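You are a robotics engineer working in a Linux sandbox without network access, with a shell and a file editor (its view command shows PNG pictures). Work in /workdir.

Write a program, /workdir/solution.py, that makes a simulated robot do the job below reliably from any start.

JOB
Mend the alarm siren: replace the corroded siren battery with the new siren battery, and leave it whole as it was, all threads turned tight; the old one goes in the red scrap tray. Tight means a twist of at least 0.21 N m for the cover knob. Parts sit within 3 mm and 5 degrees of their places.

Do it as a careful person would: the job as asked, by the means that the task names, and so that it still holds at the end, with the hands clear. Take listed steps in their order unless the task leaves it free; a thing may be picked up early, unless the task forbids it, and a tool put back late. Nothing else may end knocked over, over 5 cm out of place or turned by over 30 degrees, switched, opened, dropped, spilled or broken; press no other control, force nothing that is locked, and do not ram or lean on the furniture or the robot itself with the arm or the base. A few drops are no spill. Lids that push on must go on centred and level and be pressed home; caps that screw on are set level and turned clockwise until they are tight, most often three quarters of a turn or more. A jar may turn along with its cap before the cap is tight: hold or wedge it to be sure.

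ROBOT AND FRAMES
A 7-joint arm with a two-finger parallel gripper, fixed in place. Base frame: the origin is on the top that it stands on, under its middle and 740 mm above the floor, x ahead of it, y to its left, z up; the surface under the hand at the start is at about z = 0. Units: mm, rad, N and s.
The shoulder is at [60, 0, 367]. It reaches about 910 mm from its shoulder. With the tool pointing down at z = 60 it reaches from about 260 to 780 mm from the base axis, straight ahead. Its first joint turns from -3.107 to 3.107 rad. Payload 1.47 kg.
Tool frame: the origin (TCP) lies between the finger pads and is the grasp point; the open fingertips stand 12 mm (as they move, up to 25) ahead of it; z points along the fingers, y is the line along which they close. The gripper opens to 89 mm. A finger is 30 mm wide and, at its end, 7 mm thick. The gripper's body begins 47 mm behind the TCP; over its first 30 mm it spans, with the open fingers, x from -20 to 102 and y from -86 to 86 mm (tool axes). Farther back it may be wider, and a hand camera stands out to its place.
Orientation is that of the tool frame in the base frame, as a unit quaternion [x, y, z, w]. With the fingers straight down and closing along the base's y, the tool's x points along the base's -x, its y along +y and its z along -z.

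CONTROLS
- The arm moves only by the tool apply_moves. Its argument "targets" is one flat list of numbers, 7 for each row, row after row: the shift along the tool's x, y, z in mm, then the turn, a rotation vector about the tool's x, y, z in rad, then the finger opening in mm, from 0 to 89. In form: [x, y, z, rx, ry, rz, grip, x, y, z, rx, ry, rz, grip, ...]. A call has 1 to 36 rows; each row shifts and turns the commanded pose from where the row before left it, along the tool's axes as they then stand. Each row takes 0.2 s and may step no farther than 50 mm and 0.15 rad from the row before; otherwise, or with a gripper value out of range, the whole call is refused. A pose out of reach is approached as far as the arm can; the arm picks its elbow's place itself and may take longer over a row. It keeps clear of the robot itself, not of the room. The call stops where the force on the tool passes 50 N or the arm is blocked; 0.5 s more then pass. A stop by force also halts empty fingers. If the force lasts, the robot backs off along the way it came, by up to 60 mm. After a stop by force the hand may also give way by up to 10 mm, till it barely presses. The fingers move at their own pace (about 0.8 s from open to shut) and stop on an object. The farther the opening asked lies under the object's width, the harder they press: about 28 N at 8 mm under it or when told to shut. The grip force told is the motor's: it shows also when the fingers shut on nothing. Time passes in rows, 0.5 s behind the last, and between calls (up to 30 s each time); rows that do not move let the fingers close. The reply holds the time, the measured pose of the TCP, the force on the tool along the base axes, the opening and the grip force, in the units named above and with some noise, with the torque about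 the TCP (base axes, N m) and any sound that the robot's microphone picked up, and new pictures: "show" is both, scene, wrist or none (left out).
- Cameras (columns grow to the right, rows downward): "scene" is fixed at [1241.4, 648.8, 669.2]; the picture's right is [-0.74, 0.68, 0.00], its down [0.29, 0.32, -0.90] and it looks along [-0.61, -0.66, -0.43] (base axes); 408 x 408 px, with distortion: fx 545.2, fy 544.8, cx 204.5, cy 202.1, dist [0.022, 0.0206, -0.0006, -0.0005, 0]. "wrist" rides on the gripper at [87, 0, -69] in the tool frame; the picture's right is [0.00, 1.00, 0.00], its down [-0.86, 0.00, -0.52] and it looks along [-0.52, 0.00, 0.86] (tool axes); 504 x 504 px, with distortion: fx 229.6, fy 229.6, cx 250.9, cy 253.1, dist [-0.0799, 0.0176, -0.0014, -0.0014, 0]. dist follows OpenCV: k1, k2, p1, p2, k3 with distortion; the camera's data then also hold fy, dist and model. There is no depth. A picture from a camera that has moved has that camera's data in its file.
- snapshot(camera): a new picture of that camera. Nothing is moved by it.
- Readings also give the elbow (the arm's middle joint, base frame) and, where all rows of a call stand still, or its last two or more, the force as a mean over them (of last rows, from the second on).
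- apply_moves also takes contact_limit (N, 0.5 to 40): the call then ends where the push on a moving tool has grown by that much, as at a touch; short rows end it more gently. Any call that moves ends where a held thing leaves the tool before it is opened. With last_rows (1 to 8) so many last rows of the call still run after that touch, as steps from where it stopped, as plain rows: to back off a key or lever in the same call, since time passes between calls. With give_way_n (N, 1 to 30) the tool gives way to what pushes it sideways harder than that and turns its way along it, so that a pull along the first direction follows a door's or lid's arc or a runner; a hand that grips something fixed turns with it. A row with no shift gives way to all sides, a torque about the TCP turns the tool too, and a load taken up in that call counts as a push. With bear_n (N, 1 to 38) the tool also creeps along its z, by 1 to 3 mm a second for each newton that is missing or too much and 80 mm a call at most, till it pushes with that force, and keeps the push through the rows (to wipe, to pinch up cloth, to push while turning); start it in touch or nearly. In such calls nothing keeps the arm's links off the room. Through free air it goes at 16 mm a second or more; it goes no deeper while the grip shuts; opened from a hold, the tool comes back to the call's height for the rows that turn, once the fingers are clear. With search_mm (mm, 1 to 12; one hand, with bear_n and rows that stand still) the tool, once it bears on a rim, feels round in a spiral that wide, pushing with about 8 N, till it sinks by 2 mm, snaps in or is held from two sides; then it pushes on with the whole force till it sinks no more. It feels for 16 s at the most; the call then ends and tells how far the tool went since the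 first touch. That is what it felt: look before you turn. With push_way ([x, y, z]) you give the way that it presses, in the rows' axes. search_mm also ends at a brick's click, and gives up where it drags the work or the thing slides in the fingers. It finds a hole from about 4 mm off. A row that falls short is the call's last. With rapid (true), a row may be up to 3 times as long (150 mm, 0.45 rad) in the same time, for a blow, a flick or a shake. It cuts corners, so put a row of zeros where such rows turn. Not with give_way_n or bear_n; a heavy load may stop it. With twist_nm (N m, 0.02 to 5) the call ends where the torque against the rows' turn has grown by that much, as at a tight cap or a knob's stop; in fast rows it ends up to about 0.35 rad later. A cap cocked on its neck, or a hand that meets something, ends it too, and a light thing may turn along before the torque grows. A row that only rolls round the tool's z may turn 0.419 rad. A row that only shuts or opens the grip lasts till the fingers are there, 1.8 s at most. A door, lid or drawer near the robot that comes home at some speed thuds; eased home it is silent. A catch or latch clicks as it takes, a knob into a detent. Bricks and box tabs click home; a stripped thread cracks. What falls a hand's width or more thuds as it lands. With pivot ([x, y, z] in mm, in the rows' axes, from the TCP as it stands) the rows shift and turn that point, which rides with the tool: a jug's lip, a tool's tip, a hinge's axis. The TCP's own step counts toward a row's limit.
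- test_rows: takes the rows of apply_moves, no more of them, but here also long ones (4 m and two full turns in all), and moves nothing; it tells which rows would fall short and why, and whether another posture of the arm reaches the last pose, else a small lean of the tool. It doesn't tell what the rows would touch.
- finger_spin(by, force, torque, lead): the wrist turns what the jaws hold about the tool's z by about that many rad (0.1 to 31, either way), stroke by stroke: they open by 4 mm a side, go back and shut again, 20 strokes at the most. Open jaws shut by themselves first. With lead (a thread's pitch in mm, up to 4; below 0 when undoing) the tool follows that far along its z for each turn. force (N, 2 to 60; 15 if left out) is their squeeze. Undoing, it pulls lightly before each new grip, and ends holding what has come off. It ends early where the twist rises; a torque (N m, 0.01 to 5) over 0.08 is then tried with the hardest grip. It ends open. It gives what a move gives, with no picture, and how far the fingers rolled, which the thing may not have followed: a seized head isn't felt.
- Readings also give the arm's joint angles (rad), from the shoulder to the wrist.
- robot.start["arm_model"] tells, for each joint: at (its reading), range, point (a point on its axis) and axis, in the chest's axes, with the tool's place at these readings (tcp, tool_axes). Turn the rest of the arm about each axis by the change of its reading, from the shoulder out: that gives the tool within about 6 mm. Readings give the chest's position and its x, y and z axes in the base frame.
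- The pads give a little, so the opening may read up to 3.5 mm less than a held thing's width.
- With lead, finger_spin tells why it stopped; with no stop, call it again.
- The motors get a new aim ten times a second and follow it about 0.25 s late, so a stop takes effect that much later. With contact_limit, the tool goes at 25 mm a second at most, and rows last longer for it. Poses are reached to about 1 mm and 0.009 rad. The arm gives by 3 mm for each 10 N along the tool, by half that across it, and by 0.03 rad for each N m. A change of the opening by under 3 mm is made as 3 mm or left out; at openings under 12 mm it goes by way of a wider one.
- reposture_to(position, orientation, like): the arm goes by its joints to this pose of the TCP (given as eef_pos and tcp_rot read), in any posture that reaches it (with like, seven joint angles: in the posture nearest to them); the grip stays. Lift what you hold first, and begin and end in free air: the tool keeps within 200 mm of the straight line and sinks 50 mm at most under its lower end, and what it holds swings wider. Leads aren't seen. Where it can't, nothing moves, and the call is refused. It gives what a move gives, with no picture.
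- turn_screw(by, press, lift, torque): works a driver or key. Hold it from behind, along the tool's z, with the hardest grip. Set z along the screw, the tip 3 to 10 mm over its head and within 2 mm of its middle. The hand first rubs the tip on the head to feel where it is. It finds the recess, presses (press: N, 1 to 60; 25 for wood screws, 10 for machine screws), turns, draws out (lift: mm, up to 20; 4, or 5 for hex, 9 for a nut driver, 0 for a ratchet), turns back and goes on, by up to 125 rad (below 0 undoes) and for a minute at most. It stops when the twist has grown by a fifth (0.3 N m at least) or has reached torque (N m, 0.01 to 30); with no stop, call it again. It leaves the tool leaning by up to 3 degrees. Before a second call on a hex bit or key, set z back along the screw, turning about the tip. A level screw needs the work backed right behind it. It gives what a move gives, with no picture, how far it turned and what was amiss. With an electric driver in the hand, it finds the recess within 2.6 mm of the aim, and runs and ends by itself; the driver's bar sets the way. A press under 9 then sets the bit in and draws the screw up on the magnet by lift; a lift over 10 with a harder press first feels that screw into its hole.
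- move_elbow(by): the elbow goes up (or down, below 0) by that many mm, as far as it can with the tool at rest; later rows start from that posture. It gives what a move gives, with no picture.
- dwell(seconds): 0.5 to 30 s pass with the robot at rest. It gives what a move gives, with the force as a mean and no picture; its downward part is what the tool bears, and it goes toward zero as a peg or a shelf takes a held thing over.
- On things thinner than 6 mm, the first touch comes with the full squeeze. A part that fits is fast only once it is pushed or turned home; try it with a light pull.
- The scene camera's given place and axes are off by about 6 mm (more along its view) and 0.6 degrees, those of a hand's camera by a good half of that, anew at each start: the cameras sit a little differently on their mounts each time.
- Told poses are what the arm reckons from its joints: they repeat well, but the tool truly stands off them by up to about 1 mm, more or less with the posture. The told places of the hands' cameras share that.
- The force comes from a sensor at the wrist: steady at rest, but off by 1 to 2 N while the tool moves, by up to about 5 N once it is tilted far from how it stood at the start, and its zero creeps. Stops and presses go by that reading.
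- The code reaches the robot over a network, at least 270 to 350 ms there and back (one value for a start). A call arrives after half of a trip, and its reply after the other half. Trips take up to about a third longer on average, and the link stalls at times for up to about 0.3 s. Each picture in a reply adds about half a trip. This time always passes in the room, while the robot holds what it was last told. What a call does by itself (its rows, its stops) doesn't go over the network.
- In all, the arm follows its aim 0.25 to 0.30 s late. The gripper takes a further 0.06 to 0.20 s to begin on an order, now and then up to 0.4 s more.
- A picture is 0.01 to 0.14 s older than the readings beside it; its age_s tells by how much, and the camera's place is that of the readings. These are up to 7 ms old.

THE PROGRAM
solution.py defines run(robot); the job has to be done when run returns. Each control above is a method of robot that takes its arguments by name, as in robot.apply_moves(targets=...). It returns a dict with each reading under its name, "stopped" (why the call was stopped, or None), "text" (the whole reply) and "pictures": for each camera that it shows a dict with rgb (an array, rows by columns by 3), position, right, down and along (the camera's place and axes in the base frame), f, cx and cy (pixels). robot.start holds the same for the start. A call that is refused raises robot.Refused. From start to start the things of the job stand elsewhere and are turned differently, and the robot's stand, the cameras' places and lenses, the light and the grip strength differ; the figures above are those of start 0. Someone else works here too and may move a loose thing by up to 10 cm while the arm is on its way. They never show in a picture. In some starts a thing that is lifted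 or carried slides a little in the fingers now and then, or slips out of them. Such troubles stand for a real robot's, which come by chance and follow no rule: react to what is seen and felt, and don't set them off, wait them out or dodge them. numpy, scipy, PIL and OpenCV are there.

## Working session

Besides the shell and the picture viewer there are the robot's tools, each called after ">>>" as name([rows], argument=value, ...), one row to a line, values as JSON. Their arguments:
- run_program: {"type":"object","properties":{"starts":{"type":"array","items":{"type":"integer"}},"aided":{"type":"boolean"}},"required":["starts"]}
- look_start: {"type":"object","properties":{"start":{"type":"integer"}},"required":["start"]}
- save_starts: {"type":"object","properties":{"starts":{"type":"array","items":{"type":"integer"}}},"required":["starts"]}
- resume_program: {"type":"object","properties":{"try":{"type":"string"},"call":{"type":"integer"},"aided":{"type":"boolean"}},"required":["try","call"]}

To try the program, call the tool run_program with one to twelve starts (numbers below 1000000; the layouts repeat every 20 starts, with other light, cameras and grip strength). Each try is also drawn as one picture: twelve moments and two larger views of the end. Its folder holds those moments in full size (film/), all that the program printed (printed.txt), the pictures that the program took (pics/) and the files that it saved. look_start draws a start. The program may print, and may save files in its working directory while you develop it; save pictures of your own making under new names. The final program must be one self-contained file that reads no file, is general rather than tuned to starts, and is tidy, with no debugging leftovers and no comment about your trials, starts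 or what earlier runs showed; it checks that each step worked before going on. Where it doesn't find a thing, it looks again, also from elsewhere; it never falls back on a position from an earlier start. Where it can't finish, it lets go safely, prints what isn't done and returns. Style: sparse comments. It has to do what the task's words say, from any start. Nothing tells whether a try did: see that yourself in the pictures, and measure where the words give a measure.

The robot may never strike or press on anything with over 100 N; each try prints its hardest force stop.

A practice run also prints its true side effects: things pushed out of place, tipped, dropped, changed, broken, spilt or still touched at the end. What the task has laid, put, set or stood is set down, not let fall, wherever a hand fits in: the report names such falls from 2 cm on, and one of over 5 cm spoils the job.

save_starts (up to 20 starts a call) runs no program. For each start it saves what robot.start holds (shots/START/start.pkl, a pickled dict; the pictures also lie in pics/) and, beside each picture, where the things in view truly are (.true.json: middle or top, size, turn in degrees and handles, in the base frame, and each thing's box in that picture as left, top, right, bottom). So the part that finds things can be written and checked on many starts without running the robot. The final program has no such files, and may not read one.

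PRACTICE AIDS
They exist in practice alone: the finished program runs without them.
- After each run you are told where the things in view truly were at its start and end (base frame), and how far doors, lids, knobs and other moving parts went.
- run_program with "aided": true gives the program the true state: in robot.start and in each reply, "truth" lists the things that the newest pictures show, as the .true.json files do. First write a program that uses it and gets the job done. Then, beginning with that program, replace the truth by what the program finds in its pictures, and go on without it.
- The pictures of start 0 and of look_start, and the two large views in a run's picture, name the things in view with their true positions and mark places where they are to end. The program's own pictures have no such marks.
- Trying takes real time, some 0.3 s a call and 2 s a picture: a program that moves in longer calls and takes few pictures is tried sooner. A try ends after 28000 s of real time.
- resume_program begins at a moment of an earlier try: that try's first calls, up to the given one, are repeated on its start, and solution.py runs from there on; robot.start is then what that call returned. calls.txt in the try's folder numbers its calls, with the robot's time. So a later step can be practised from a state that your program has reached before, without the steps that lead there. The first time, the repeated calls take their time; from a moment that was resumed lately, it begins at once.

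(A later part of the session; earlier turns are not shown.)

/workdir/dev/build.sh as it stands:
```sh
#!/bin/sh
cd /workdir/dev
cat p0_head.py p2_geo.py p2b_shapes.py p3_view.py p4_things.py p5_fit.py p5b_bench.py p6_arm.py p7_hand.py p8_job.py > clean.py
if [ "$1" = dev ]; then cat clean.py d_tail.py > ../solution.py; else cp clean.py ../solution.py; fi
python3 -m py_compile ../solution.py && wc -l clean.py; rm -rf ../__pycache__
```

```bash
cd /workdir/dev; cat p6_arm.py p7_hand.py
```

```text
class Arm:
    """Turns poses into rows and keeps track of the commanded pose, which rows count from."""

    def __init__(self, robot):
        self.robot = robot
        start = robot.start
        self.shoulder = np.add(start["chest position"], start["arm_model"]["point"][1])
        self.read(start)
        self.aim = self.tool.copy()
        self.grip = OPEN

    def read(self, reply):
        self.reply = reply
        self.tool = pose(reply["eef_pos"], Rotation.from_quat(reply["tcp_rot"]).as_rotvec())
        self.force = np.array(reply.get("mean force", reply["force"]))
        self.width = reply["gripper_width"]
        self.joints = reply["joint angles"]
        self.stopped = reply["stopped"] or ""

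    def bearing(self, at):
        return math.atan2(at[1] - self.shoulder[1], at[0] - self.shoulder[0])

    def radius(self, at):
        return np.linalg.norm(at[..., :2] - self.shoulder[:2], axis=-1)

    def wrist_turn(self, at, yaw):
        """The wrist's turn from the middle of its range, which ends short of half a turn."""
        return wrap(yaw - self.bearing(at))

    def nearest_easy(self, at):
        """The nearest point that is neither close to the base nor at full stretch."""
        radius = self.radius(at)
        return self.shoulder + (at - self.shoulder) * np.clip(radius, 280, 660) / radius

    def lean_for(self, at):
        """The least outward lean that brings a point within reach."""
        for lean in np.arange(0, 0.9, 0.02):
            s, c = math.sin(lean), math.cos(lean)
            out = self.radius(at) - WRIST[0] * s - WRIST[1] * c
            up = at[2] + WRIST[0] * c - WRIST[1] * s - self.shoulder[2]
            if math.hypot(out, up) < WRIST_REACH:
                break
        b = self.bearing(at)
        return lean * np.array([math.sin(b), -math.cos(b), 0])

    def leant(self, T):
        """A pose, leant about its TCP as far as the arm's reach asks."""
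        return pose(T[:3, 3], self.lean_for(T[:3, 3])) @ pose(turn=rotvec(T))

    def over(self, at, z, yaw):
        return self.leant(hang((at[0], at[1], z), yaw))

    def path(self, goal, step):
        a, b = self.aim[:3, 3], goal[:3, 3]
        (yaw_a, lean_a), (yaw_b, lean_b) = yaw_and_lean(self.aim), yaw_and_lean(goal)
        turn = wrap(yaw_b - yaw_a)
        joint = self.joints[6]
        ends = wrap(self.wrist_turn(a, yaw_a) + joint) - joint + turn - wrap(self.bearing(b) - self.bearing(a))
        if abs(ends) > math.pi and abs(turn) > 0.1:
            turn -= math.copysign(2 * math.pi, ends)
        count = max(1, math.ceil(np.linalg.norm(b - a) / step),
                    math.ceil((abs(turn) + np.linalg.norm(lean_b - lean_a)) / 0.14))
        return [hang(a + f * (b - a), yaw_a + f * turn, lean_a + f * (lean_b - lean_a))
                for f in np.arange(1, count + 1) / count]

    def send(self, poses, **options):
        rows = []
        for T in poses:
            change = inv(self.aim) @ T
            rows += [*change[:3, 3], *rotvec(change), self.grip]
            self.aim = T
        self.read(self.robot.apply_moves(targets=[float(v) for v in rows], **options))

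    def move(self, goal, grip=None, step=45.0, **options):
        """Goes straight to a pose. False if something stopped the tool on the way."""
        if grip is not None:
            self.grip = grip
        origin = self.aim[:3, 3]
        poses = self.path(goal, step)
        for first in range(0, len(poses), 36):
            self.send(poses[first:first + 36], **options)
            if self.stopped:
                break
        if self.stopped:
            way = goal[:3, 3] - origin
            way = way / max(np.linalg.norm(way), 1e-6)
            self.aim = pose(origin + way * ((self.tool[:3, 3] - origin) @ way), rotvec(goal))
        miss = inv(self.aim) @ self.tool
        far = np.linalg.norm(miss[:3, 3]) > 2 or np.linalg.norm(rotvec(miss)) > 0.02
        if far or "now the measured" in self.stopped:
            self.aim = self.tool.copy()
        elif not self.stopped:
            self.aim = self.aim @ pose(0.35 * miss[:3, 3], 0.35 * rotvec(miss))
        return not self.stopped

    def reach(self, goal, within=0.5, **options):
        """Moves, then corrects what the joints' play left over."""
        clear = self.move(goal, **options)
        for _ in range(3):
            miss = self.tool[:3, 3] - goal[:3, 3]
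            if not clear or self.stopped or np.linalg.norm(miss[:2]) < within or np.linalg.norm(miss) > 10:
                break
            self.send([pose(-0.9 * miss) @ self.aim])
            self.aim = pose(self.tool[:3, 3], rotvec(self.aim))
        return not self.stopped

    def mind_elbow(self):
        """Raises the elbow if it has drifted sideways, where the first joint runs out."""
        bearing = self.bearing(self.tool[:3, 3])
        if abs(np.subtract(self.reply["elbow"], self.shoulder) @ (-math.sin(bearing), math.cos(bearing), 0)) > 90:
            self.read(self.robot.move_elbow(by=400))

    def twisted(self, limit):
        """Whether the shoulder or the wrist has rolled over, which leaves the joints little room."""
        return abs(self.joints[0]) > 2.9 or max(abs(self.joints[2]), abs(self.joints[4])) > limit

    def untwist(self):
        """Goes back to the usual posture, high up where the upper arm stands upright."""
        bearing = self.bearing(self.tool[:3, 3])
        rest = hang(carry(flat(*self.shoulder, bearing), (460, 0, 0)), bearing)
        if self.to_height(rest[2, 3]) and self.move(rest):
            try:
                self.read(self.robot.reposture_to(position=rest[:3, 3].tolist(), like=[bearing, 0, 0, 2, 0, 1.1, 0],
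                                                  orientation=Rotation.from_matrix(rest[:3, :3]).as_quat().tolist()))
            except self.robot.Refused:
                return
            self.aim = self.tool.copy()

    def to_height(self, z, **options):
        return self.move(at_height(self.aim, z), **options)

    def fingers(self, opening):
        self.grip = opening
        self.send([self.aim])

    def picture(self):
        self.send([self.aim], show="wrist")
        return self.reply["pictures"]["wrist"]

    def feel_in(self):
        """Bears down and feels round for the opening."""
        self.send([self.aim] * 4, bear_n=6, search_mm=3)
        self.aim = self.tool.copy()

    def spin(self, **options):
        self.read(self.robot.finger_spin(**options))
        self.aim = self.tool.copy()
        self.grip = 0.0 if self.reply["finger_force"] > 5 else self.width


class Worker:
    """Finds, takes, carries and sets down things, and keeps track of where they are."""

    def __init__(self, robot):
        self.arm = Arm(robot)
        self.camera = Camera(robot.start["pictures"]["wrist"], self.arm.tool)
        self.siren = self.bench = None
        self.place = {}
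        self.faint = set()
        self.held = self.hold = None
        self.span = 0.0
        self.headroom, self.bumps = 20.0, 0

    def lying(self, thing):
        """The model of a thing in the posture that it has now."""
        return next((other for other in self.place if other.upright is thing.upright), None)

    def shapes(self, without=None):
        return [carry(self.siren, shape) for shape in BASE_SHAPES] + [
            carry(T, part.corners) for thing, T in self.place.items()
            if thing not in (without, self.held) for part in thing.parts]

    def view(self):
        picture = self.arm.picture()
        return View(picture, self.camera, self.arm.tool, self.arm.width)

    def view_past_load(self):
        view = self.view()
        for part in self.held.parts if self.held else []:
            for x in (-4, 4):
                view.paint(view.clear, carry(self.arm.tool @ pose((x, 0, 2)) @ self.hold, part.corners * 1.08), 0)
        return view

    def go(self, goal, **options):
        clear = self.arm.move(goal, step=25 if self.held else 45, **options)
        self.check_grip()
        if not clear:
            self.headroom += 10
            self.bumps += "passed its limit" in self.arm.stopped
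            raise (Hitch if self.bumps < 3 else Trouble)("the hand met something on its way")

    def safe_level(self, poses, opening):
        """The height at which the hand and its load clear all that stands under these poses."""
        points = hand_points(opening)
        if self.held:
            points = np.vstack([points, carry(self.hold, self.held.underside)])
        heights = self.bench.heights(self.shapes(), 16)
        return self.headroom + max(T[2, 3] + self.bench.depth(heights, carry(T, points)) for T in poses)

    def cross(self, goal, grip):
        """Goes up and across to a pose, or to a safe height over it."""
        arm = self.arm
        level = self.safe_level([arm.aim] + arm.path(goal, 10), max(arm.width, grip or 0)) if self.bench else 0
        if level > arm.aim[2, 3] + 3:
            self.go(at_height(arm.aim, level), contact_limit=12)
        self.go(at_height(goal, max(level, goal[2, 3])), grip=grip)
        arm.mind_elbow()

    def travel(self, goal, grip=None):
        arm = self.arm
        if arm.joints[5] < 0:
            # A wrist that is bent back would roll over if it turned before it was straight.
            self.cross(arm.over(arm.aim[:3, 3], arm.aim[2, 3], yaw_and_lean(arm.aim)[0]), None)
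        self.cross(goal, grip)
        if arm.twisted(2.9 if self.held else 1.6):
            arm.untwist()
            self.cross(goal, grip)
        if arm.aim[2, 3] > goal[2, 3] + 1.5:
            self.go(goal, contact_limit=6)

    def look_around(self, centres, height):
        """Four views, with the wrist a quarter turn farther for each."""
        arm = self.arm
        turns = np.radians([135, 45, -45, -135])
        if arm.joints[6] > 0:
            turns = turns[::-1]
        views = []
        for k, turn in enumerate(turns):
            at = centres[k % len(centres)]
            goal = arm.over(at, height, arm.bearing(at) + turn)
            if self.bench:
                goal = arm.over(at, max(height, self.safe_level([goal], OPEN)), arm.bearing(at) + turn)
            self.travel(goal, None if self.held else OPEN)
            views.append(self.view_past_load())
        return views

    def on_bench(self, thing):
        """A test that tells places on the table from those where a mere picture of the thing seems to be."""
        return lambda at: self.bench.at(self.bench.others, at) < 1.7 * thing.radius + 4

    def follow(self, thing, view):
        """Renews a thing's place from a view that shows it about where it was."""
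        T = refine([view], self.place[thing], thing.parts, SLIDING if thing.round else RESTING, (8, 5, 3, 2))
        if match([view], T, thing.parts) > SURE and view.fill(T, thing.parts[0]) > 0.3:
            self.place[thing] = T
            return True
        return thing in self.faint and view.fill(self.place[thing], thing.parts[0]) > 0.12

    def find(self, thing):
        """Looks around where a thing was, then all over the bench, and closely at what it comes upon."""
        was = self.place.pop(self.lying(thing), None)
        near = 105 + thing.radius
        stations = [] if was is None else [(was[:3, 3], was[2, 3] + near)]
        stations += [(carry(self.siren, (x, y, 0)), 290) for x, y in ((0, 0), (-200, -150), (0, -220), (200, -100))]
        for centre, height in stations:
            found = identify(self.look_around([self.arm.nearest_easy(centre)], height), thing, self.on_bench(thing))
            if found and (height == 290 or apart(found[1], was) > 50):
                at = found[1][:3, 3]
                views = self.look_around([self.arm.nearest_easy(at)], at[2] + near)
                found = identify(views, thing, lambda other: np.linalg.norm(other - at) < near / 2)
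            if found:
                self.place[found[0]] = found[1]
                return
        raise Trouble(f"the {thing.name} is nowhere to be seen")

    def search(self, thing):
        """Finds a thing anew. If it has not moved at all, less is asked of single views from now on."""
        expected = self.place[thing]
        self.find(thing.upright)
        if thing not in self.place:
            raise Hitch(f"the {thing.name} has tipped over")
        if apart(expected, self.place[thing]) < 4:
            self.faint.add(thing)

    def see(self, thing, view):
        """Brings a thing's place up to date, and tells whether it was still about there."""
        if self.follow(thing, view):
            self.place[thing] = facing([view], thing, self.place[thing])
            return True
        T, score = locate([view], thing, allowed=self.on_bench(thing))
        if score > 0.8 and marked([view], thing, T) > 0.2:
            self.place[thing] = T
        else:
            self.search(thing)
        return False

    def unmoved(self, thing):
        """Whether a thing is still where it was, seen from so close that much of it is hidden."""
        view, expected = self.view(), self.place[thing]
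        if self.follow(thing, view) and apart(expected, self.place[thing]) < 3:
            return True
        self.place[thing] = expected
        return view.fill(expected, thing.parts[0]) > 0.7

    def awkward(self, tool, span, heights):
        """What speaks against a pose of the hand: things in its way, and the wrist's limit."""
        turn = abs(self.arm.wrist_turn(tool[:3, 3], yaw_and_lean(tool)[0]))
        depth = self.bench.depth(heights, carry(tool, hand_points(span + PLAY)))
        return 3 * max(depth + 3, 0) + 2 * turn + (turn / 1.8) ** 8

    def choose_grip(self, thing, grips, goals):
        """The grip that suits both where the thing is and where it goes."""
        heights = self.bench.slopes(self.shapes(without=thing))
        return min(grips, key=lambda grip: np.linalg.norm(grip[:2, 3]) + sum(
            min(self.awkward(self.arm.leant(T @ grip), thing.span(grip), heights) for T in places)
            for places in ([self.place[thing]], goals)))

    def straddle(self, thing, goals, grips=None):
        """Brings the open fingers around a thing, and follows it if it is moved meanwhile."""
        arm, misses = self.arm, 0
        for _ in range(TRIES):
            grip = self.choose_grip(thing, grips or thing.grips, goals)
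            self.span = thing.span(grip)

            def tool(back=0):
                return arm.leant(self.place[thing] @ grip) @ pose((0, 0, -back))

            self.travel(arm.leant(at_height(self.place[thing] @ grip, 165)), self.span + PLAY)
            facing_before = self.place[thing][:3, 0]
            if not self.see(thing, self.view()) or self.place[thing][:3, 0] @ facing_before < 0:
                continue
            self.go(tool(42), contact_limit=6)
            if not self.see(thing, self.view()):
                continue
            arm.reach(tool(30), within=0.7)
            touched = not arm.move(tool(), step=6, contact_limit=5)
            short = (inv(arm.tool) @ tool())[2, 3]
            if short < (3 if touched else 8) and self.unmoved(thing):
                return
            self.go(arm.aim @ pose((0, 0, -50)))
            misses += 1
            if misses % 2:
                self.see(thing, self.view())
            else:
                self.search(thing)
        raise Hitch(f"the fingers did not get around the {thing.name}")

    def take(self, thing, goals, grips=None):
        if self.held is thing:
            return
        self.straddle(thing, goals, grips)
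        self.arm.fingers(0)
        if abs(self.arm.width - self.span) > 4.5:
            self.release()
            self.search(thing)
            raise Hitch(f"the fingers missed the {thing.name}")
        self.grasped(thing, self.place[thing])

    def grasped(self, thing, T):
        """Notes how a thing sits in the hand, now that the fingers have squared it up."""
        hold = inv(self.arm.tool) @ T
        across = max([*hold[:3, :3].T, *-hold[:3, :3].T], key=lambda axis: axis[1])
        hold[:3, :3] = Rotation.align_vectors([(0, 1, 0)], [across])[0].as_matrix() @ hold[:3, :3]
        hold[1, 3] = 0
        self.held, self.hold = thing, hold

    def check_grip(self):
        thing = self.held
        if thing and (self.arm.width < self.span - 8 or "left the tool" in self.arm.stopped):
            self.held = None
            self.place[thing] = at_height(self.arm.tool @ self.hold, 0)
            self.arm.to_height(max(self.arm.tool[2, 3], 200))
            self.search(thing)
            raise Hitch(f"the {thing.name} slipped out of the fingers")

    def check_hold(self):
        """Measures how far the held thing has slid or swung in the fingers."""
        views, parts = [self.view()], self.held.in_hand
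        self.check_grip()
        tool = self.arm.tool

        def best(guesses, slack):
            fits = [refine(views, tool @ guess, parts, slack, about=tool) for guess in guesses]
            return max(((inv(tool) @ T, match(views, T, parts)) for T in fits), key=lambda fit: round(fit[1], 1))

        hold, score = best([pose((0, 0, slide)) @ self.hold for slide in (0, 4, 9)], IN_HAND)
        swung, swung_score = best([pose(turn=(0, a, 0)) @ hold for a in (0, -0.1, 0.1)], IN_HAND + (2, 0, 0, 0, 0.1, 0))
        if swung_score > score + 0.15:
            hold, score = swung, swung_score
        if score > LIKELY:
            self.hold = pose((0, -hold[1, 3], 0)) @ hold

    def placing(self, goal):
        """The tool's pose that sets the held thing on a goal, leaning only where the reach asks it."""
        tool = self.arm.leant(goal @ inv(self.hold))
        T = tool @ self.hold
        return pose((*(goal[:2, 3] - T[:2, 3]), goal[2, 3] - carry(T, self.held.corners)[:, 2].min())) @ tool

    def gap(self, goal):
        return carry(self.arm.tool @ self.hold, self.held.corners)[:, 2].min() - goal[2, 3]

    def hover(self, goals):
        """Carries the held thing to just above the handiest of the goals."""
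        heights = self.bench.slopes(self.shapes())
        goal = min(goals, key=lambda T: self.awkward(self.placing(T), self.span, heights)
                   + 3 * np.linalg.norm(rotvec(inv(self.arm.aim) @ self.placing(T))))
        self.travel(raised(self.placing(goal), 50))
        self.check_hold()
        return goal

    def lower(self, goal, fitted=False):
        """Lowers the held thing till it stands on its goal; a fitted one is felt into its seat."""
        arm = self.arm
        self.go(raised(self.placing(goal), 24), contact_limit=6)
        arm.reach(raised(self.placing(goal), 22))
        self.check_hold()
        tool = self.placing(goal)
        if apart(tool, arm.tool) > 0.8:
            arm.reach(raised(tool, 20))
        touched = not arm.to_height(tool[2, 3] - 8, step=2, contact_limit=4)
        self.check_grip()
        if touched and self.gap(goal) > 2.5:
            self.check_hold()
            if fitted and self.gap(goal) > 2.5:
                arm.feel_in()
                self.check_grip()
        if not touched or self.gap(goal) > (3 if fitted else 7) or apart(arm.tool @ self.hold, goal) > (4 if fitted else 10):
            self.go(raised(arm.aim, 30))
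            raise Hitch(f"the {self.held.name} did not come down on its place")
        self.place[self.held] = goal

    def release(self):
        self.held = None
        self.arm.fingers(self.span + PLAY)
        self.go(self.arm.aim @ pose((0, 0, -45)))

    def set_down(self, goal, fitted=False):
        thing = self.held
        self.lower(goal, fitted)
        self.release()
        self.see(thing, self.view())

    def free_spot(self, thing, elbow_room, shapes):
        """A bare place on the table near the siren, within easy reach."""
        bench = self.bench
        room = bench.distance(bench.heights(shapes) == 0) - thing.radius
        radius = self.arm.radius(bench.points)
        worth = (4 * np.minimum(room, elbow_room) - np.linalg.norm(bench.points - self.siren[:3, 3], axis=-1)
                 + np.minimum(bench.distance(bench.others == 0), 170)
                 - 4 * np.maximum(340 - radius, 0) - 4 * np.maximum(radius - 620, 0))
        worth[(room < 8) | (radius < 280) | (radius > 700)] = -np.inf
        if not np.isfinite(worth.max()):
            raise Trouble(f"there is no room to put the {thing.name} down")
        return flat(*bench.points.reshape(-1, 3)[worth.argmax()], yaw_of(self.siren))

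    def tipping_spot(self, lying):
        """A bare place with room for the hand and the wrist to lean low over the table."""
        bench, grip = self.bench, lying.tipping_grip
        heights = bench.heights(self.shapes(without=lying), 16)
        hand = np.vstack([hand_points(lying.span(grip) + PLAY), WRIST_UNDERSIDE])
        points = np.vstack([carry(grip, hand), carry(raised(TIPPED, 15) @ grip, hand),
                            lying.underside, 1.5 * lying.underside + TIPPED[:3, 3]])
        spots = bench.points[::4, ::4].reshape(-1, 3)
        radius = self.arm.radius(spots)
        spots = spots[(radius > 440) & (radius < 560) & (bench.at(heights, spots) == 0)]
        if not len(spots):
            raise Trouble(f"there is no room to stand the {lying.name} up")
        return min((flat(*at, self.arm.bearing(at) + turn) for at in spots for turn in (0, -0.4, 0.4)),
                   key=lambda T: 30 * bench.depth(heights, carry(T, points)) + apart(T, self.place[lying]))

    def tip_up(self, lying):
        """Moves a toppled thing into the open, and there gives it a turn toward upright."""
        spot = self.tipping_spot(lying)
        goals = turned(spot, 24 if lying.round else 1)
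        askew = min(np.linalg.norm(rotvec(inv(goal) @ self.place[lying])) for goal in goals)
        if self.held or apart(spot, self.place[lying]) > 25 or askew > 0.2:
            self.take(lying, goals[::2])
            self.lower(self.hover(goals))
            self.release()
            self.search(lying)
        if lying.round:
            self.place[lying] = flat(*self.place[lying][:3, 3], yaw_of(spot))
        self.take(lying, [spot], [lying.tipping_grip])
        self.lower(self.hover([spot @ TIPPED]))
        self.release()
        self.find(lying.upright)

    def stand_up(self, thing):
        for _ in range(TRIES):
            if self.lying(thing) in (thing, None):
                return
            self.tip_up(self.lying(thing))
        raise Trouble(f"the {thing.name} could not be stood up")
```

```bash
cd /workdir/dev; cat p8_job.py; echo ------; cat t25.py t26.py t31.py; echo -----; cat d_slip.py e12.py mk.sh d_tail.py
```

```text
class Job(Worker):
    def __init__(self, robot):
        super().__init__(robot)
        pictures = robot.start["pictures"]
        self.first_views = [View(pictures["wrist"], self.camera, self.arm.tool, self.arm.width),
                            View(pictures["scene"], Camera(pictures["scene"]))]
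        self.holder = None

    def repeat(self, step):
        """Tries a step until it goes through."""
        for tries_left in reversed(range(TRIES)):
            try:
                for thing in (KNOB, NEW):
                    self.stand_up(thing)
                return step()
            except Hitch as hitch:
                if not tries_left:
                    raise
                print(f"Trying again: {hitch}.")

    def survey(self):
        """Finds the siren, the hand camera's true place, the loose things and the bare table."""
        arm = self.arm
        self.go(at_height(arm.aim, max(arm.aim[2, 3], 330)), grip=OPEN)
        here = arm.tool[:3, 3]
        T, score = max((locate([view], SIREN) for view in self.first_views), key=lambda fit: fit[1])
        elsewhere = [here] + [carry(flat(0, 0, 0, turn), here) for turn in (0.35, -0.35)]
        for centre in elsewhere if score < 0.25 else [None]:
            if centre is not None:
                T, score = locate(self.look_around([centre], here[2]), SIREN)
            if score >= 0.2:
                break
        else:
            raise Trouble("the siren is nowhere to be seen")
        self.go(arm.over(T[:3, 3], arm.aim[2, 3], yaw_and_lean(arm.aim)[0]))
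        views = self.look_around([T[:3, 3]], 290)
        self.camera.balance([view.raw for view in views])
        T = self.calibrate(views, locate(views, SIREN)[0])
        close = self.look_around([carry(T, (x, -10, 0)) for x in (60, -30)], 155)
        self.siren = self.calibrate(views + close, T)
        self.place = {COVER: self.siren @ COVER_SEAT, KNOB: self.siren @ KNOB_SEAT}
        for thing in (NEW, TRAY):
            T, score = locate(views, thing)
            if score > LIKELY and agreement(views, T, thing) > SURE:
                self.place[thing] = T
        self.bench = Bench(views + close, self.shapes())
        for thing in (NEW, TRAY):
            if thing not in self.place:
                self.find(thing)

    def calibrate(self, views, T):
        if T is not None:
            T = refine(views, T, SIREN.parts, RESTING, (8, 5, 3, 2, 2), camera=self.camera)
        if T is None or match(views, T, SIREN.parts) < LIKELY:
            raise Trouble("the siren could not be made out")
        return T

    def fit(self, thing, goals):
        """Seats a thing in the siren, and checks that it sits there."""
        self.take(thing, goals)
        goal = self.hover(goals)
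        self.set_down(goal, fitted=True)
        miss = inv(goal) @ self.place[thing]
        if np.linalg.norm(miss[:3, 3]) > 3 or (not thing.round and np.linalg.norm(rotvec(miss)) > 0.07):
            raise Hitch(f"the {thing.name} does not sit in its place")

    def park(self, thing):
        shapes = self.shapes(without=thing)
        if thing is KNOB:
            shapes.append(carry(self.free_spot(COVER, 35, shapes), COVER.corners))
        goals = turned(self.free_spot(thing, 75 if thing is KNOB else 35, shapes), 12 if thing is KNOB else 1)
        self.take(thing, goals)
        self.set_down(self.hover(goals))
        if self.place[thing][2, 3] > 2:
            raise Hitch(f"the {thing.name} does not stand on the table")

    def knob_height(self):
        """How high the knob stands above the cover on its stud, or None if it is not on the stud."""
        views = [self.view()]
        on_stud = np.array([0.3, 0.3, 10, 0, 0, 0])
        fits = [refine(views, raised(self.siren @ KNOB_SEAT, z), KNOB.parts, on_stud) for z in (0, 6)]
        T = max(fits, key=lambda fit: match(views, fit, KNOB.parts))
        if match(views, T, KNOB.parts) < SURE or apart(T, self.siren @ KNOB_SEAT) > 2.5:
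            self.search(KNOB)
            return None
        self.place[KNOB] = T
        return T[2, 3] - KNOB_SEAT[2, 3]

    def grip_for_turning(self):
        seat = self.siren @ KNOB_SEAT
        self.straddle(KNOB, turned(seat, 12))
        self.arm.reach(hang((*seat[:2, 3], self.arm.tool[2, 3] + 1), yaw_of(self.arm.aim)))

    def unscrew(self):
        arm = self.arm
        self.grip_for_turning()
        for _ in range(5):
            arm.spin(by=-28, force=20, lead=-1.0)
            if arm.stopped:
                break
        if "come off" in arm.stopped and abs(arm.width - self.span) < 4:
            self.grasped(KNOB, arm.tool @ inv(KNOB.grips[0]))
            return
        self.release()
        height = self.knob_height()
        if height is not None and height < 7:
            raise Hitch("the knob is still on its thread")

    def inspect_holder(self):
        """Looks at the old battery, and notes which way round it sits."""
        self.place[OLD] = self.siren @ HOLDER
        grip = self.choose_grip(OLD, OLD.grips, [self.place[OLD]])
        self.travel(at_height(self.place[OLD] @ grip, 130), OLD.span(grip) + PLAY)
        self.see(OLD, self.view())
        found = self.place[OLD]
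        self.holder = min(turned(self.siren @ HOLDER, 2), key=lambda T: abs(wrap(yaw_of(T) - yaw_of(found))))
        if apart(found, self.holder) > 4:
            self.holder = flat(*found[:2, 3], HOLDER[2, 3], yaw_of(found))

    def tray_goals(self):
        at = self.place[TRAY][:3, 3]
        bearing = self.arm.bearing(at)
        nearer = np.clip(self.arm.radius(at) - 700, 0, 12)
        return turned(flat(*at[:2], TRAY_FLOOR, bearing) @ flat(-nearer, 0), 2 if nearer else 8)

    def in_tray(self):
        """Whether the old battery shows inside the tray. If not, it is searched for."""
        at = self.place[TRAY][:3, 3]
        self.travel(self.arm.over(at, 150, self.arm.bearing(at)), OPEN)
        view = self.view()
        if not self.see(TRAY, view):
            return self.in_tray()
        inside = np.zeros_like(view.clear)
        view.paint(inside, carry(self.place[TRAY], slab(54, 69, 30, 40, 9)), 1)
        share = np.sum(inside & view.mask("olive")) / view.area(carry(self.place[TRAY], slab(29, 15, 44, 44)))
        if share > 0.35:
            return True
        self.find(OLD)
        return False

    def scrap(self):
        self.take(self.lying(OLD), self.tray_goals())
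        for _ in range(TRIES):
            expected = self.place[TRAY]
            goal = self.hover(self.tray_goals())
            if self.see(TRAY, self.view_past_load()) and apart(expected, self.place[TRAY]) < 5:
                break
        self.lower(goal)
        self.release()
        if not self.in_tray():
            raise Hitch("the corroded battery is not in the tray")

    def screw_on(self):
        arm = self.arm
        if self.held or apart(self.place[KNOB], self.siren @ KNOB_SEAT) > 3:
            self.fit(KNOB, turned(self.siren @ KNOB_START, 12))
        self.grip_for_turning()
        lowest = (KNOB_SEAT @ KNOB.grips[0])[2, 3] + 2
        for _ in range(5):
            if arm.tool[2, 3] < lowest:
                arm.to_height(lowest + 1)
            arm.spin(by=31, force=20, lead=1.0, torque=SNUG)
            snug = "torque asked" in arm.stopped
            if snug and arm.reply["fingers rolled"] < 1:
                for _ in range(2):
                    arm.spin(by=1.5, force=20, lead=1.0, torque=TIGHT)
                break
        self.release()
        height = self.knob_height()
        if snug and height is not None and height < 2:
            return
        if height is not None:
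            self.unscrew()
            self.park(KNOB)
        raise Hitch("the knob did not screw down tight")

    def check_all(self):
        views = self.look_around([self.siren[:3, 3]], 220)
        if match(views, refine(views, self.siren, SIREN.parts, RESTING / 30), SIREN.parts) < LIKELY:
            raise Trouble("the siren does not look whole")
        if not self.in_tray():
            self.repeat(self.scrap)

    def let_go(self):
        """Sets down whatever is held, and takes the hand clear."""
        try:
            if self.held:
                self.park(self.held)
        except Trouble:
            if self.held:
                self.arm.to_height(20, step=4, contact_limit=4)
                self.arm.fingers(self.span + PLAY)
        self.arm.to_height(max(self.arm.tool[2, 3], 250))


def run(robot):
    job = Job(robot)
    steps = [("find the siren", job.survey),
             ("unscrew the knob", job.unscrew),
             ("put the knob aside", lambda: job.park(KNOB)),
             ("put the cover aside", lambda: job.park(COVER)),
             ("find the corroded battery", job.inspect_holder),
             ("put the corroded battery in the tray", job.scrap),
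             ("fit the new battery", lambda: job.fit(NEW, [job.holder])),
             ("fit the cover", lambda: job.fit(COVER, [job.siren @ COVER_SEAT])),
             ("screw the knob on tight", job.screw_on),
             ("check the result", job.check_all)]
    try:
        while steps:
            job.repeat(steps[0][1])
            steps.pop(0)
        print("The siren is mended, and the corroded battery is in the scrap tray.")
    except (Trouble, robot.Refused) as trouble:
        print(f"Stopped: {trouble}. Not done: {', '.join(name for name, _ in steps)}.")
    job.let_go()
------
from t22 import *
from t9 import overlay as _ov
import t9
def setup2(run):
    L=log(run); TT=truths(L); cam=Camera(L[0][2]['pictures']['wrist'],tool(L[0][2]))
    V={i:View(r['pictures']['wrist'],cam,tool(r),r['gripper_width']) for i,(tg,k,r) in enumerate(L) if 'wrist' in r.get('pictures',{})}
    sv=[V[i] for i in V if L[i][0].startswith('survey.look')][:8]
    cam.balance([v.raw for v in sv[:4]])
    S=locate(sv[:4],SIREN)[0]; S=refine(sv[:4],S,SIREN.parts,RESTING,(8,5,3,2,2),camera=cam); S=refine(sv,S,SIREN.parts,RESTING,(8,5,3,2,2),camera=cam)
    return L,TT,cam,V,S
def overlay(v,T,parts,zoom=4,span=2,size=90):
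    c=v.project(carry(T,parts[0].corners).mean(0)); im=cv2.resize(v.rgb,None,fx=zoom,fy=zoom,interpolation=cv2.INTER_CUBIC)
    f=lambda u: tuple(np.round((u+.5)*zoom-.5).astype(int).tolist())
    for p in parts:
        for u in v.outline(T,p.corners,3)[1]: cv2.circle(im,f(u),1,(0,0,255),-1)
        for u in v.edges(T,p,span)[1]: cv2.circle(im,f(u),1,(255,255,0),-1)
    x,y=np.clip(np.round((c-size/2)*zoom).astype(int),0,(504-size)*zoom)
    m=cv2.resize(v.mask(parts[0].colour)*255,None,fx=zoom,fy=zoom,interpolation=cv2.INTER_NEAREST)
    return im[y:y+size*zoom,x:x+size*zoom], np.dstack([m[y:y+size*zoom,x:x+size*zoom]]*3)
if __name__=='__main__':
    L,TT,cam,V,S=setup2('019_start7'); l=KNOB.postures[2]; T=flat(166,-427.5,0,math.radians(-76))
    o=[overlay(V[i],T,l.parts) for i in (57,83,85,87)]
    sheet([a for a,b in o]+[b for a,b in o],4)
    for i in (83,87):
        v=V[i]
        for p in ((8,0,15),(8,0,25),(8,8,8),(2.5,0,31)):
            c=v.at(v.rgb,v.project(carry(T,p))); print(i,p,c,np.array(shades(c)))
from t25 import *
def report(views,thing,near,R=100):
    out=[]
    for k,l in enumerate(thing.postures):
        T,m=locate(views,l,range(0,90,8),LOOSE,lambda at:np.linalg.norm(at[:2]-near[:2])<R)
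        if T is None: print(k,'none'); continue
        U=settled(views,l,T); out.append((l,U))
        print(' ',k,T[:3,3].round(1),'tilt%.2f m%.2f ->'%(tilt_of(T),m),U[:3,3].round(1),'yaw%.0f tilt%.2f m%.2f f%.2f mark%.2f'%(math.degrees(yaw_of(U)),tilt_of(U),match(views,U,l.parts),filled(views,U,l.parts[:1]),marked(views,l,U)))
    return out
if __name__=='__main__':
    run=sys.argv[1]; name={'k':'cover knob','n':'new siren battery','o':'corroded siren battery','c':'siren cover'}[sys.argv[2]]; th={'k':KNOB,'n':NEW,'o':OLD,'c':COVER}[sys.argv[2]]
    L,TT,cam,V,S=setup2(run); ims=[]
    for first in map(int,sys.argv[3:]):
        idx=[i for i in V if i>=first][:4]; t=TT[idx[-1]][name]; print(idx,t)
        report([V[i] for i in idx],th,np.array(t['centre']))
        ims+=[crop(L,TT,i,name,*((70,4) if th is KNOB else (140,2) if th is not COVER else (280,1))) for i in idx]
    sheet(ims,4)
from t22 import *
run,name=sys.argv[1:3]; L=log(run); TT=truths(L); size=int(sys.argv[3])
idx=[i for i,(t,k,r) in enumerate(L) if 'wrist' in r.get('pictures',{}) and int(sys.argv[4])<=i<=int(sys.argv[5])]
sheet([crop(L,TT,i,name,size,200/size) for i in idx],8)
-----

import random as _rnd
_hover = Worker.hover; _seen = {}
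def _slip_hover(self, goals):
    th = self.held; n = _seen[th] = _seen.get(th, 0) + 1
    key = (th.name.split()[-1] if th in (KNOB, COVER) else th.name[:3], self.holder is not None and th in (KNOB, COVER))
    if th is th.upright and SLIPS.get(key):
        f, turn, up = SLIPS[key].pop(0); a = self.arm
        heights = self.bench.slopes(self.shapes())
        goal = raised(self.placing(min(goals, key=lambda T: self.awkward(self.placing(T), self.span, heights))), 50)
        path = a.path(goal, 10); level = max(self.safe_level([a.aim] + path, a.width), goal[2, 3]) + up
        a.to_height(level); a.move(at_height(path[int(f * (len(path) - 1))], level), step=25)
        here = a.aim.copy(); a.move(here @ pose(turn=turn)); a.fingers(min(89, self.span + 25)); a.grip = 0; a.move(raised(here, 30))
        print('SLIP', key, f, turn, a.tool[:3, 3].round(), 'call', len(a.robot.log)); self.check_grip()
    return _hover(self, goals)
Worker.hover = _slip_hover
PICS = 220
SLIPS = {}
_whole = _run
def _run(robot):
    rnd = _rnd.Random(int(abs(robot.start['eef_pos'][0]) * 10) + SEED)
    def slip(lo=0.0, hi=1.0): return [(rnd.uniform(lo, hi), (rnd.uniform(-.08, .08), rnd.uniform(-.08, .08), 0), 0)]
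    SLIPS[('new', False)] = slip(0.6, 1.0)
    SLIPS[('knob', rnd.random() < 0.5)] = slip()
    if rnd.random() < 0.5: SLIPS[('cor', False)] = slip()
    else: SLIPS[('cover', True)] = slip(0.5, 1.0)
    _whole(robot)
_wrap(Arm, 'untwist', lambda s, r: print('untwist', s.joints))
SEED = 1
#!/bin/sh
# usage: mk.sh experiment.py   (dev build with replay support and an experiment's own tail)
cd /workdir/dev; ./build.sh dev >/dev/null; cat d_replay.py "$1" >> ../solution.py; python3 -m py_compile ../solution.py; rm -rf ../__pycache__


import pickle as _pk, sys as _sys, traceback as _tb
_LOG = open('trace.txt', 'w')
def _say(*a): print(*a, file=_LOG, flush=True)
def _fmt(T): return 'None' if T is None else '(%.1f %.1f %.1f y%.1f t%.1f)' % (*T[:3, 3], math.degrees(yaw_of(T)), math.degrees(tilt_of(T)))
PICS = 130
class Spy:
    def __init__(s, robot):
        s._r = robot; s.start = robot.start; s.Refused = robot.Refused; s.log = [('start', {}, robot.start)]
    def __getattr__(s, name):
        f = getattr(s._r, name)
        def call(**kw):
            fr = _sys._getframe(1); names = []
            while fr and fr.f_code.co_name != 'run':
                if fr.f_code.co_name not in ('send', 'move', 'repeat', '<lambda>', 'picture', 'view', 'inner', '_run', 'pick', 'to_height'): names.append(fr.f_code.co_name)
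                fr = fr.f_back
            tag = '.'.join(names[::-1])
            if sum('wrist' in e[2].get('pictures', {}) for e in s.log) > PICS: raise RuntimeError('budget')
            rep = f(**kw)
            if rep is s.log[-1][2]: return rep
            s.log.append((tag, dict(kw, call=name), rep))
            if 'eef_pos' in rep:
                R = Rotation.from_quat(rep['tcp_rot']).as_matrix()
                o = {k: v for k, v in kw.items() if k != 'targets' and v != 'none'}
                tr = ' '.join('%s%s/%d/%d' % (t['name'][:3], [int(v) for v in t['centre']], t['yaw'], t['tilt']) for t in rep.get('truth', []) if 'centre' in t and t['name'] != 'leaflet') if kw.get('show') else ''
                _say(len(s.log) - 1, tag, 't%.0f' % rep['time_s'], rep['eef_pos'], 'yaw%.1f' % math.degrees(math.atan2(R[1, 0], R[0, 0])), R[:2, 2].round(3).tolist(), 'F', rep['force'], 'Tz', rep['torque'][2], 'w', rep['gripper_width'], 'j7', rep['joint angles'][6], o or '', rep.get('fingers rolled', ''), (rep['stopped'] or '')[:110], '|', tr, *[l for l in rep['text'].split('\n') if l.startswith(('sound', 'heard'))])
            return rep
        return call
def _wrap(cls, name, after):
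    f = getattr(cls, name)
    def inner(self, *a, **k):
        r = f(self, *a, **k); after(self, r, *a, **k); return r
    setattr(cls, name, inner)
_last = [0]
_match = match
def match(*a):
    _last[0] = _match(*a); return _last[0]
_wrap(Worker, 'follow', lambda s, r, th, v: _say('   follow', th.name, r, 'm%.2f' % _last[0], 'f%.2f' % filled([v], s.place[th], th.parts[:1]), _fmt(s.place[th])))
def _found(s, r, th):
    l = s.lying(th); t = [t for t in s.arm.reply.get('truth', []) if t['name'].split()[0][:3] == th.name[:3]]
    for p in (_say, print): p('   FOUND', th.name, 'posture', th.postures.index(l), _fmt(s.place[l]), *[(x['centre'], x['yaw'], x['tilt']) for x in t if 'centre' in x])
_wrap(Worker, 'find', _found)
_wrap(Job, 'in_tray', lambda s, r: _say('   in tray', r))
_wrap(Worker, 'check_hold', lambda s, r: _say('   hold', s.held.name, s.hold[:3, 3].round(1), 'yaw%.1f' % math.degrees(yaw_of(s.hold)), s.hold[:2, 2].round(3), 'm%.2f' % _match([View(s.arm.reply['pictures']['wrist'], s.camera, s.arm.tool, s.arm.width)], s.arm.tool @ s.hold, s.held.in_hand), _fmt(s.arm.tool @ s.hold)))
_wrap(Worker, 'lower', lambda s, r, g, f=0: _say('   lowered', s.held.name, 'gap%.1f' % s.gap(g), 'off%.1f' % apart(s.arm.tool @ s.hold, g)))
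_wrap(Job, 'calibrate', lambda s, r, v, T: _say('   calibrate', _fmt(r), 'm%.2f' % _last[0], s.camera.mount[:3, 3].round(2)))
_wrap(Job, 'survey', lambda s, r: _say('   survey', {t.name: _fmt(T) for t, T in s.place.items()}))
_wrap(Job, 'knob_height', lambda s, r: (_say('   knob height', r), print('knob height', r)))
_wrap(Arm, 'feel_in', lambda s, r: print('feel_in', s.tool[:3, 3].round(1)))
_run = run
def run(robot):
    r = Spy(robot)
    try: _run(r)
    except Exception: _tb.print_exc(file=_sys.stdout)
    finally: _pk.dump(r.log, open('log.pkl', 'wb'))
```

```bash
cd /workdir/dev; ./build.sh; cat t22.py; ls /workdir; ls /workdir/*/ | head -5
```

```text
1279 clean.py
from common import *
globals().update(load('clean'))
def tool(r): return pose(r['eef_pos'], Rotation.from_quat(r['tcp_rot']).as_rotvec())
def crop(L,TT,i,name,size=70,zoom=4):
    r=L[i][2]; cam=Camera(L[0][2]['pictures']['wrist'],tool(L[0][2]))
    v=View(r['pictures']['wrist'],cam,tool(r),r['gripper_width'])
    c=v.project(np.array(TT[i][name]['centre'],float)); x,y=np.clip(np.round(c-size/2).astype(int),0,504-size)
    im=cv2.resize(v.rgb[y:y+size,x:x+size],None,fx=zoom,fy=zoom,interpolation=cv2.INTER_CUBIC); im=np.clip(im,0,255).astype(np.uint8)
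    cv2.putText(im,str(i),(3,14),0,0.5,(255,255,0),1); return im
if __name__=='__main__':
    ims=[]
    L=log('016_start7'); TT=truths(L); print(TT[40]['cover knob'])
    for i in (34,36,38,40): ims.append(crop(L,TT,i,'cover knob'))
    for i in (50,52,54,56): ims.append(crop(L,TT,i,'new siren battery'))
    L=log('016_start11'); TT=truths(L)
    for i in (127,129,131,133): ims.append(crop(L,TT,i,'corroded siren battery',140,2))
    L=log('016_start8'); TT=truths(L)
    idx=[i for i,(t,k,r) in enumerate(L) if t.startswith('check_all') and 'wrist' in r.get('pictures',{})][:8]; print(idx)
    for i in idx[4:]: ims.append(crop(L,TT,i,'corroded siren battery',140,2))
    sheet(ims,4)
c.py
dev
ov.py
pics
runs
shots
solution.py
start0
/workdir/dev/:
bak1
build.sh
c1.py
clean.py
```

```bash
cd /workdir/dev; time python3 t26.py 034_start408 n 142 152 160 176 193 2>&1 | cut -c1-200
```

```text
[142, 144, 146, 148] {'name': 'new siren battery', 'centre': [499.0, -319.0, 47.0], 'size': [30.0, 62.0, 44.0], 'yaw': -57.0, 'tilt': 90, 'foot_top_z': [32.0, 62.0]}
  0 [ 498.1 -315.3   30.8] tilt0.13 m0.31 -> [ 501.2 -318.7   30.6] yaw49 tilt0.00 m0.31 f0.65 mark0.00
  1 [ 511.8 -312.3   40. ] tilt0.24 m0.10 -> [ 507.3 -313.6    0. ] yaw142 tilt0.00 m0.15 f0.50 mark0.00
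  2 [ 486.7 -304.4   52.4] tilt0.33 m0.19 -> [ 487.5 -310.2    0. ] yaw53 tilt0.00 m0.12 f0.42 mark0.00
  3 [ 511.8 -312.3   40. ] tilt0.24 m0.10 -> [ 507.3 -313.6    0. ] yaw142 tilt0.00 m0.15 f0.50 mark0.00
  4 [ 486.7 -304.4   52.4] tilt0.33 m0.19 -> [ 487.4 -310.3    0. ] yaw53 tilt0.00 m0.12 f0.43 mark0.00
  5 [ 486.8 -322.2   18.2] tilt0.06 m0.33 -> [ 486.  -323.1   18.2] yaw-133 tilt0.00 m0.29 f0.52 mark0.30
[152, 154, 156, 158] {'name': 'new siren battery', 'centre': [499.0, -319.0, 47.0], 'size': [30.0, 62.0, 44.0], 'yaw': -57.0, 'tilt': 90, 'foot_top_z': [32.0, 62.0]}
  0 [ 492.6 -315.4   36.7] tilt0.21 m0.22 -> [ 494.5 -321.7   36.2] yaw-129 tilt0.00 m0.21 f0.49 mark0.00
  1 [ 509.5 -315.4   38.3] tilt0.17 m0.17 -> [ 503.5 -317.7    0. ] yaw139 tilt0.00 m0.19 f0.42 mark0.00
  2 [ 491.5 -310.3   48.3] tilt0.71 m0.33 -> [ 491.5 -310.3   48.3] yaw158 tilt0.71 m0.33 f0.77 mark0.00
  3 [ 509.5 -315.4   38.3] tilt0.17 m0.17 -> [ 503.5 -317.7    0. ] yaw139 tilt0.00 m0.19 f0.42 mark0.00
  4 [ 491.5 -310.3   48.3] tilt0.71 m0.33 -> [ 491.5 -310.3   48.3] yaw158 tilt0.71 m0.33 f0.78 mark0.00
  5 [ 489.7 -310.2   44.4] tilt0.36 m0.18 -> [ 495.9 -307.1    0. ] yaw-53 tilt0.00 m0.11 f0.30 mark0.30
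[160, 162, 164, 166] {'name': 'new siren battery', 'centre': [499.0, -319.0, 47.0], 'size': [30.0, 62.0, 44.0], 'yaw': -57.0, 'tilt': 90, 'foot_top_z': [32.0, 62.0]}
  0 [ 491.4 -321.3   65.7] tilt0.15 m0.11 -> [ 488.3 -318.8    0. ] yaw106 tilt0.00 m0.08 f0.30 mark0.00
  1 [ 494.5 -321.9   46.8] tilt0.10 m0.20 -> [ 491.1 -324.3   46.7] yaw96 tilt0.00 m0.17 f0.53 mark0.00
  2 [ 487.5 -324.6   84.2] tilt0.05 m0.22 -> [ 486.8 -323.4   84.2] yaw51 tilt0.00 m0.28 f0.53 mark0.00
  3 [ 494.5 -321.9   46.8] tilt0.10 m0.20 -> [ 491.1 -324.3   46.7] yaw96 tilt0.00 m0.17 f0.53 mark0.00
  4 [ 487.5 -324.6   84.2] tilt0.05 m0.22 -> [ 486.7 -324.     0. ] yaw49 tilt0.00 m0.17 f0.31 mark0.00
  5 [ 480.1 -336.     4.3] tilt0.32 m0.29 -> [ 472.  -339.9    0. ] yaw91 tilt0.00 m0.28 f0.30 mark0.30
[176, 178, 180, 182] {'name': 'new siren battery', 'centre': [499.0, -319.0, 47.0], 'size': [30.0, 62.0, 44.0], 'yaw': -57.0, 'tilt': 90, 'foot_top_z': [32.0, 62.0]}
  0 [ 497.5 -315.6   31.9] tilt0.11 m0.32 -> [ 500.4 -318.3   31.8] yaw49 tilt0.00 m0.31 f0.64 mark0.00
  1 [ 502.1 -323.3   30.4] tilt0.15 m0.16 -> [ 498.4 -321.7   30.1] yaw91 tilt0.00 m0.14 f0.49 mark0.00
  2 [ 492.4 -311.8   57.6] tilt0.53 m0.10 -> [ 500.6 -313.4    0. ] yaw-38 tilt0.00 m0.02 f0.41 mark0.00
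  3 [ 502.1 -323.3   30.4] tilt0.15 m0.16 -> [ 498.4 -321.7   30.1] yaw91 tilt0.00 m0.14 f0.49 mark0.00
  4 [ 492.4 -311.8   57.6] tilt0.53 m0.10 -> [ 499.9 -312.1    0. ] yaw144 tilt0.00 m0.04 f0.40 mark0.00
  5 [ 500.4 -319.7   43.9] tilt0.08 m0.24 -> [ 501.8 -317.3   43.9] yaw51 tilt0.00 m0.23 f0.55 mark0.30
[193, 195, 198, 201] {'name': 'new siren battery', 'centre': [499.0, -319.0, 47.0], 'size': [30.0, 62.0, 44.0], 'yaw': -57.0, 'tilt': 90, 'foot_top_z': [32.0, 62.0]}
  0 [ 499.9 -313.1   45.5] tilt0.10 m0.08 -> [ 500.3 -314.6    0. ] yaw109 tilt0.00 m0.07 f0.42 mark0.00
  1 [ 507.1 -316.8   33.4] tilt0.13 m0.25 -> [ 503.2 -317.8    0. ] yaw137 tilt0.00 m0.17 f0.43 mark0.00
  2 [ 494.4 -317.8   49.8] tilt0.13 m0.23 -> [ 496.  -313.3    0. ] yaw49 tilt0.00 m0.22 f0.49 mark0.00
  3 [ 507.1 -316.8   33.4] tilt0.13 m0.25 -> [ 503.2 -317.8    0. ] yaw137 tilt0.00 m0.17 f0.43 mark0.00
  4 [ 494.4 -317.8   49.8] tilt0.13 m0.23 -> [ 496.  -313.3    0. ] yaw49 tilt0.00 m0.22 f0.49 mark0.00
  5 [ 483.4 -322.1   -8.1] tilt0.33 m0.21 -> [ 477.9 -328.6   -9.2] yaw-13 tilt0.00 m0.14 f0.22 mark0.30
real	0m50.564s
user	0m50.968s
sys	0m0.300s
```

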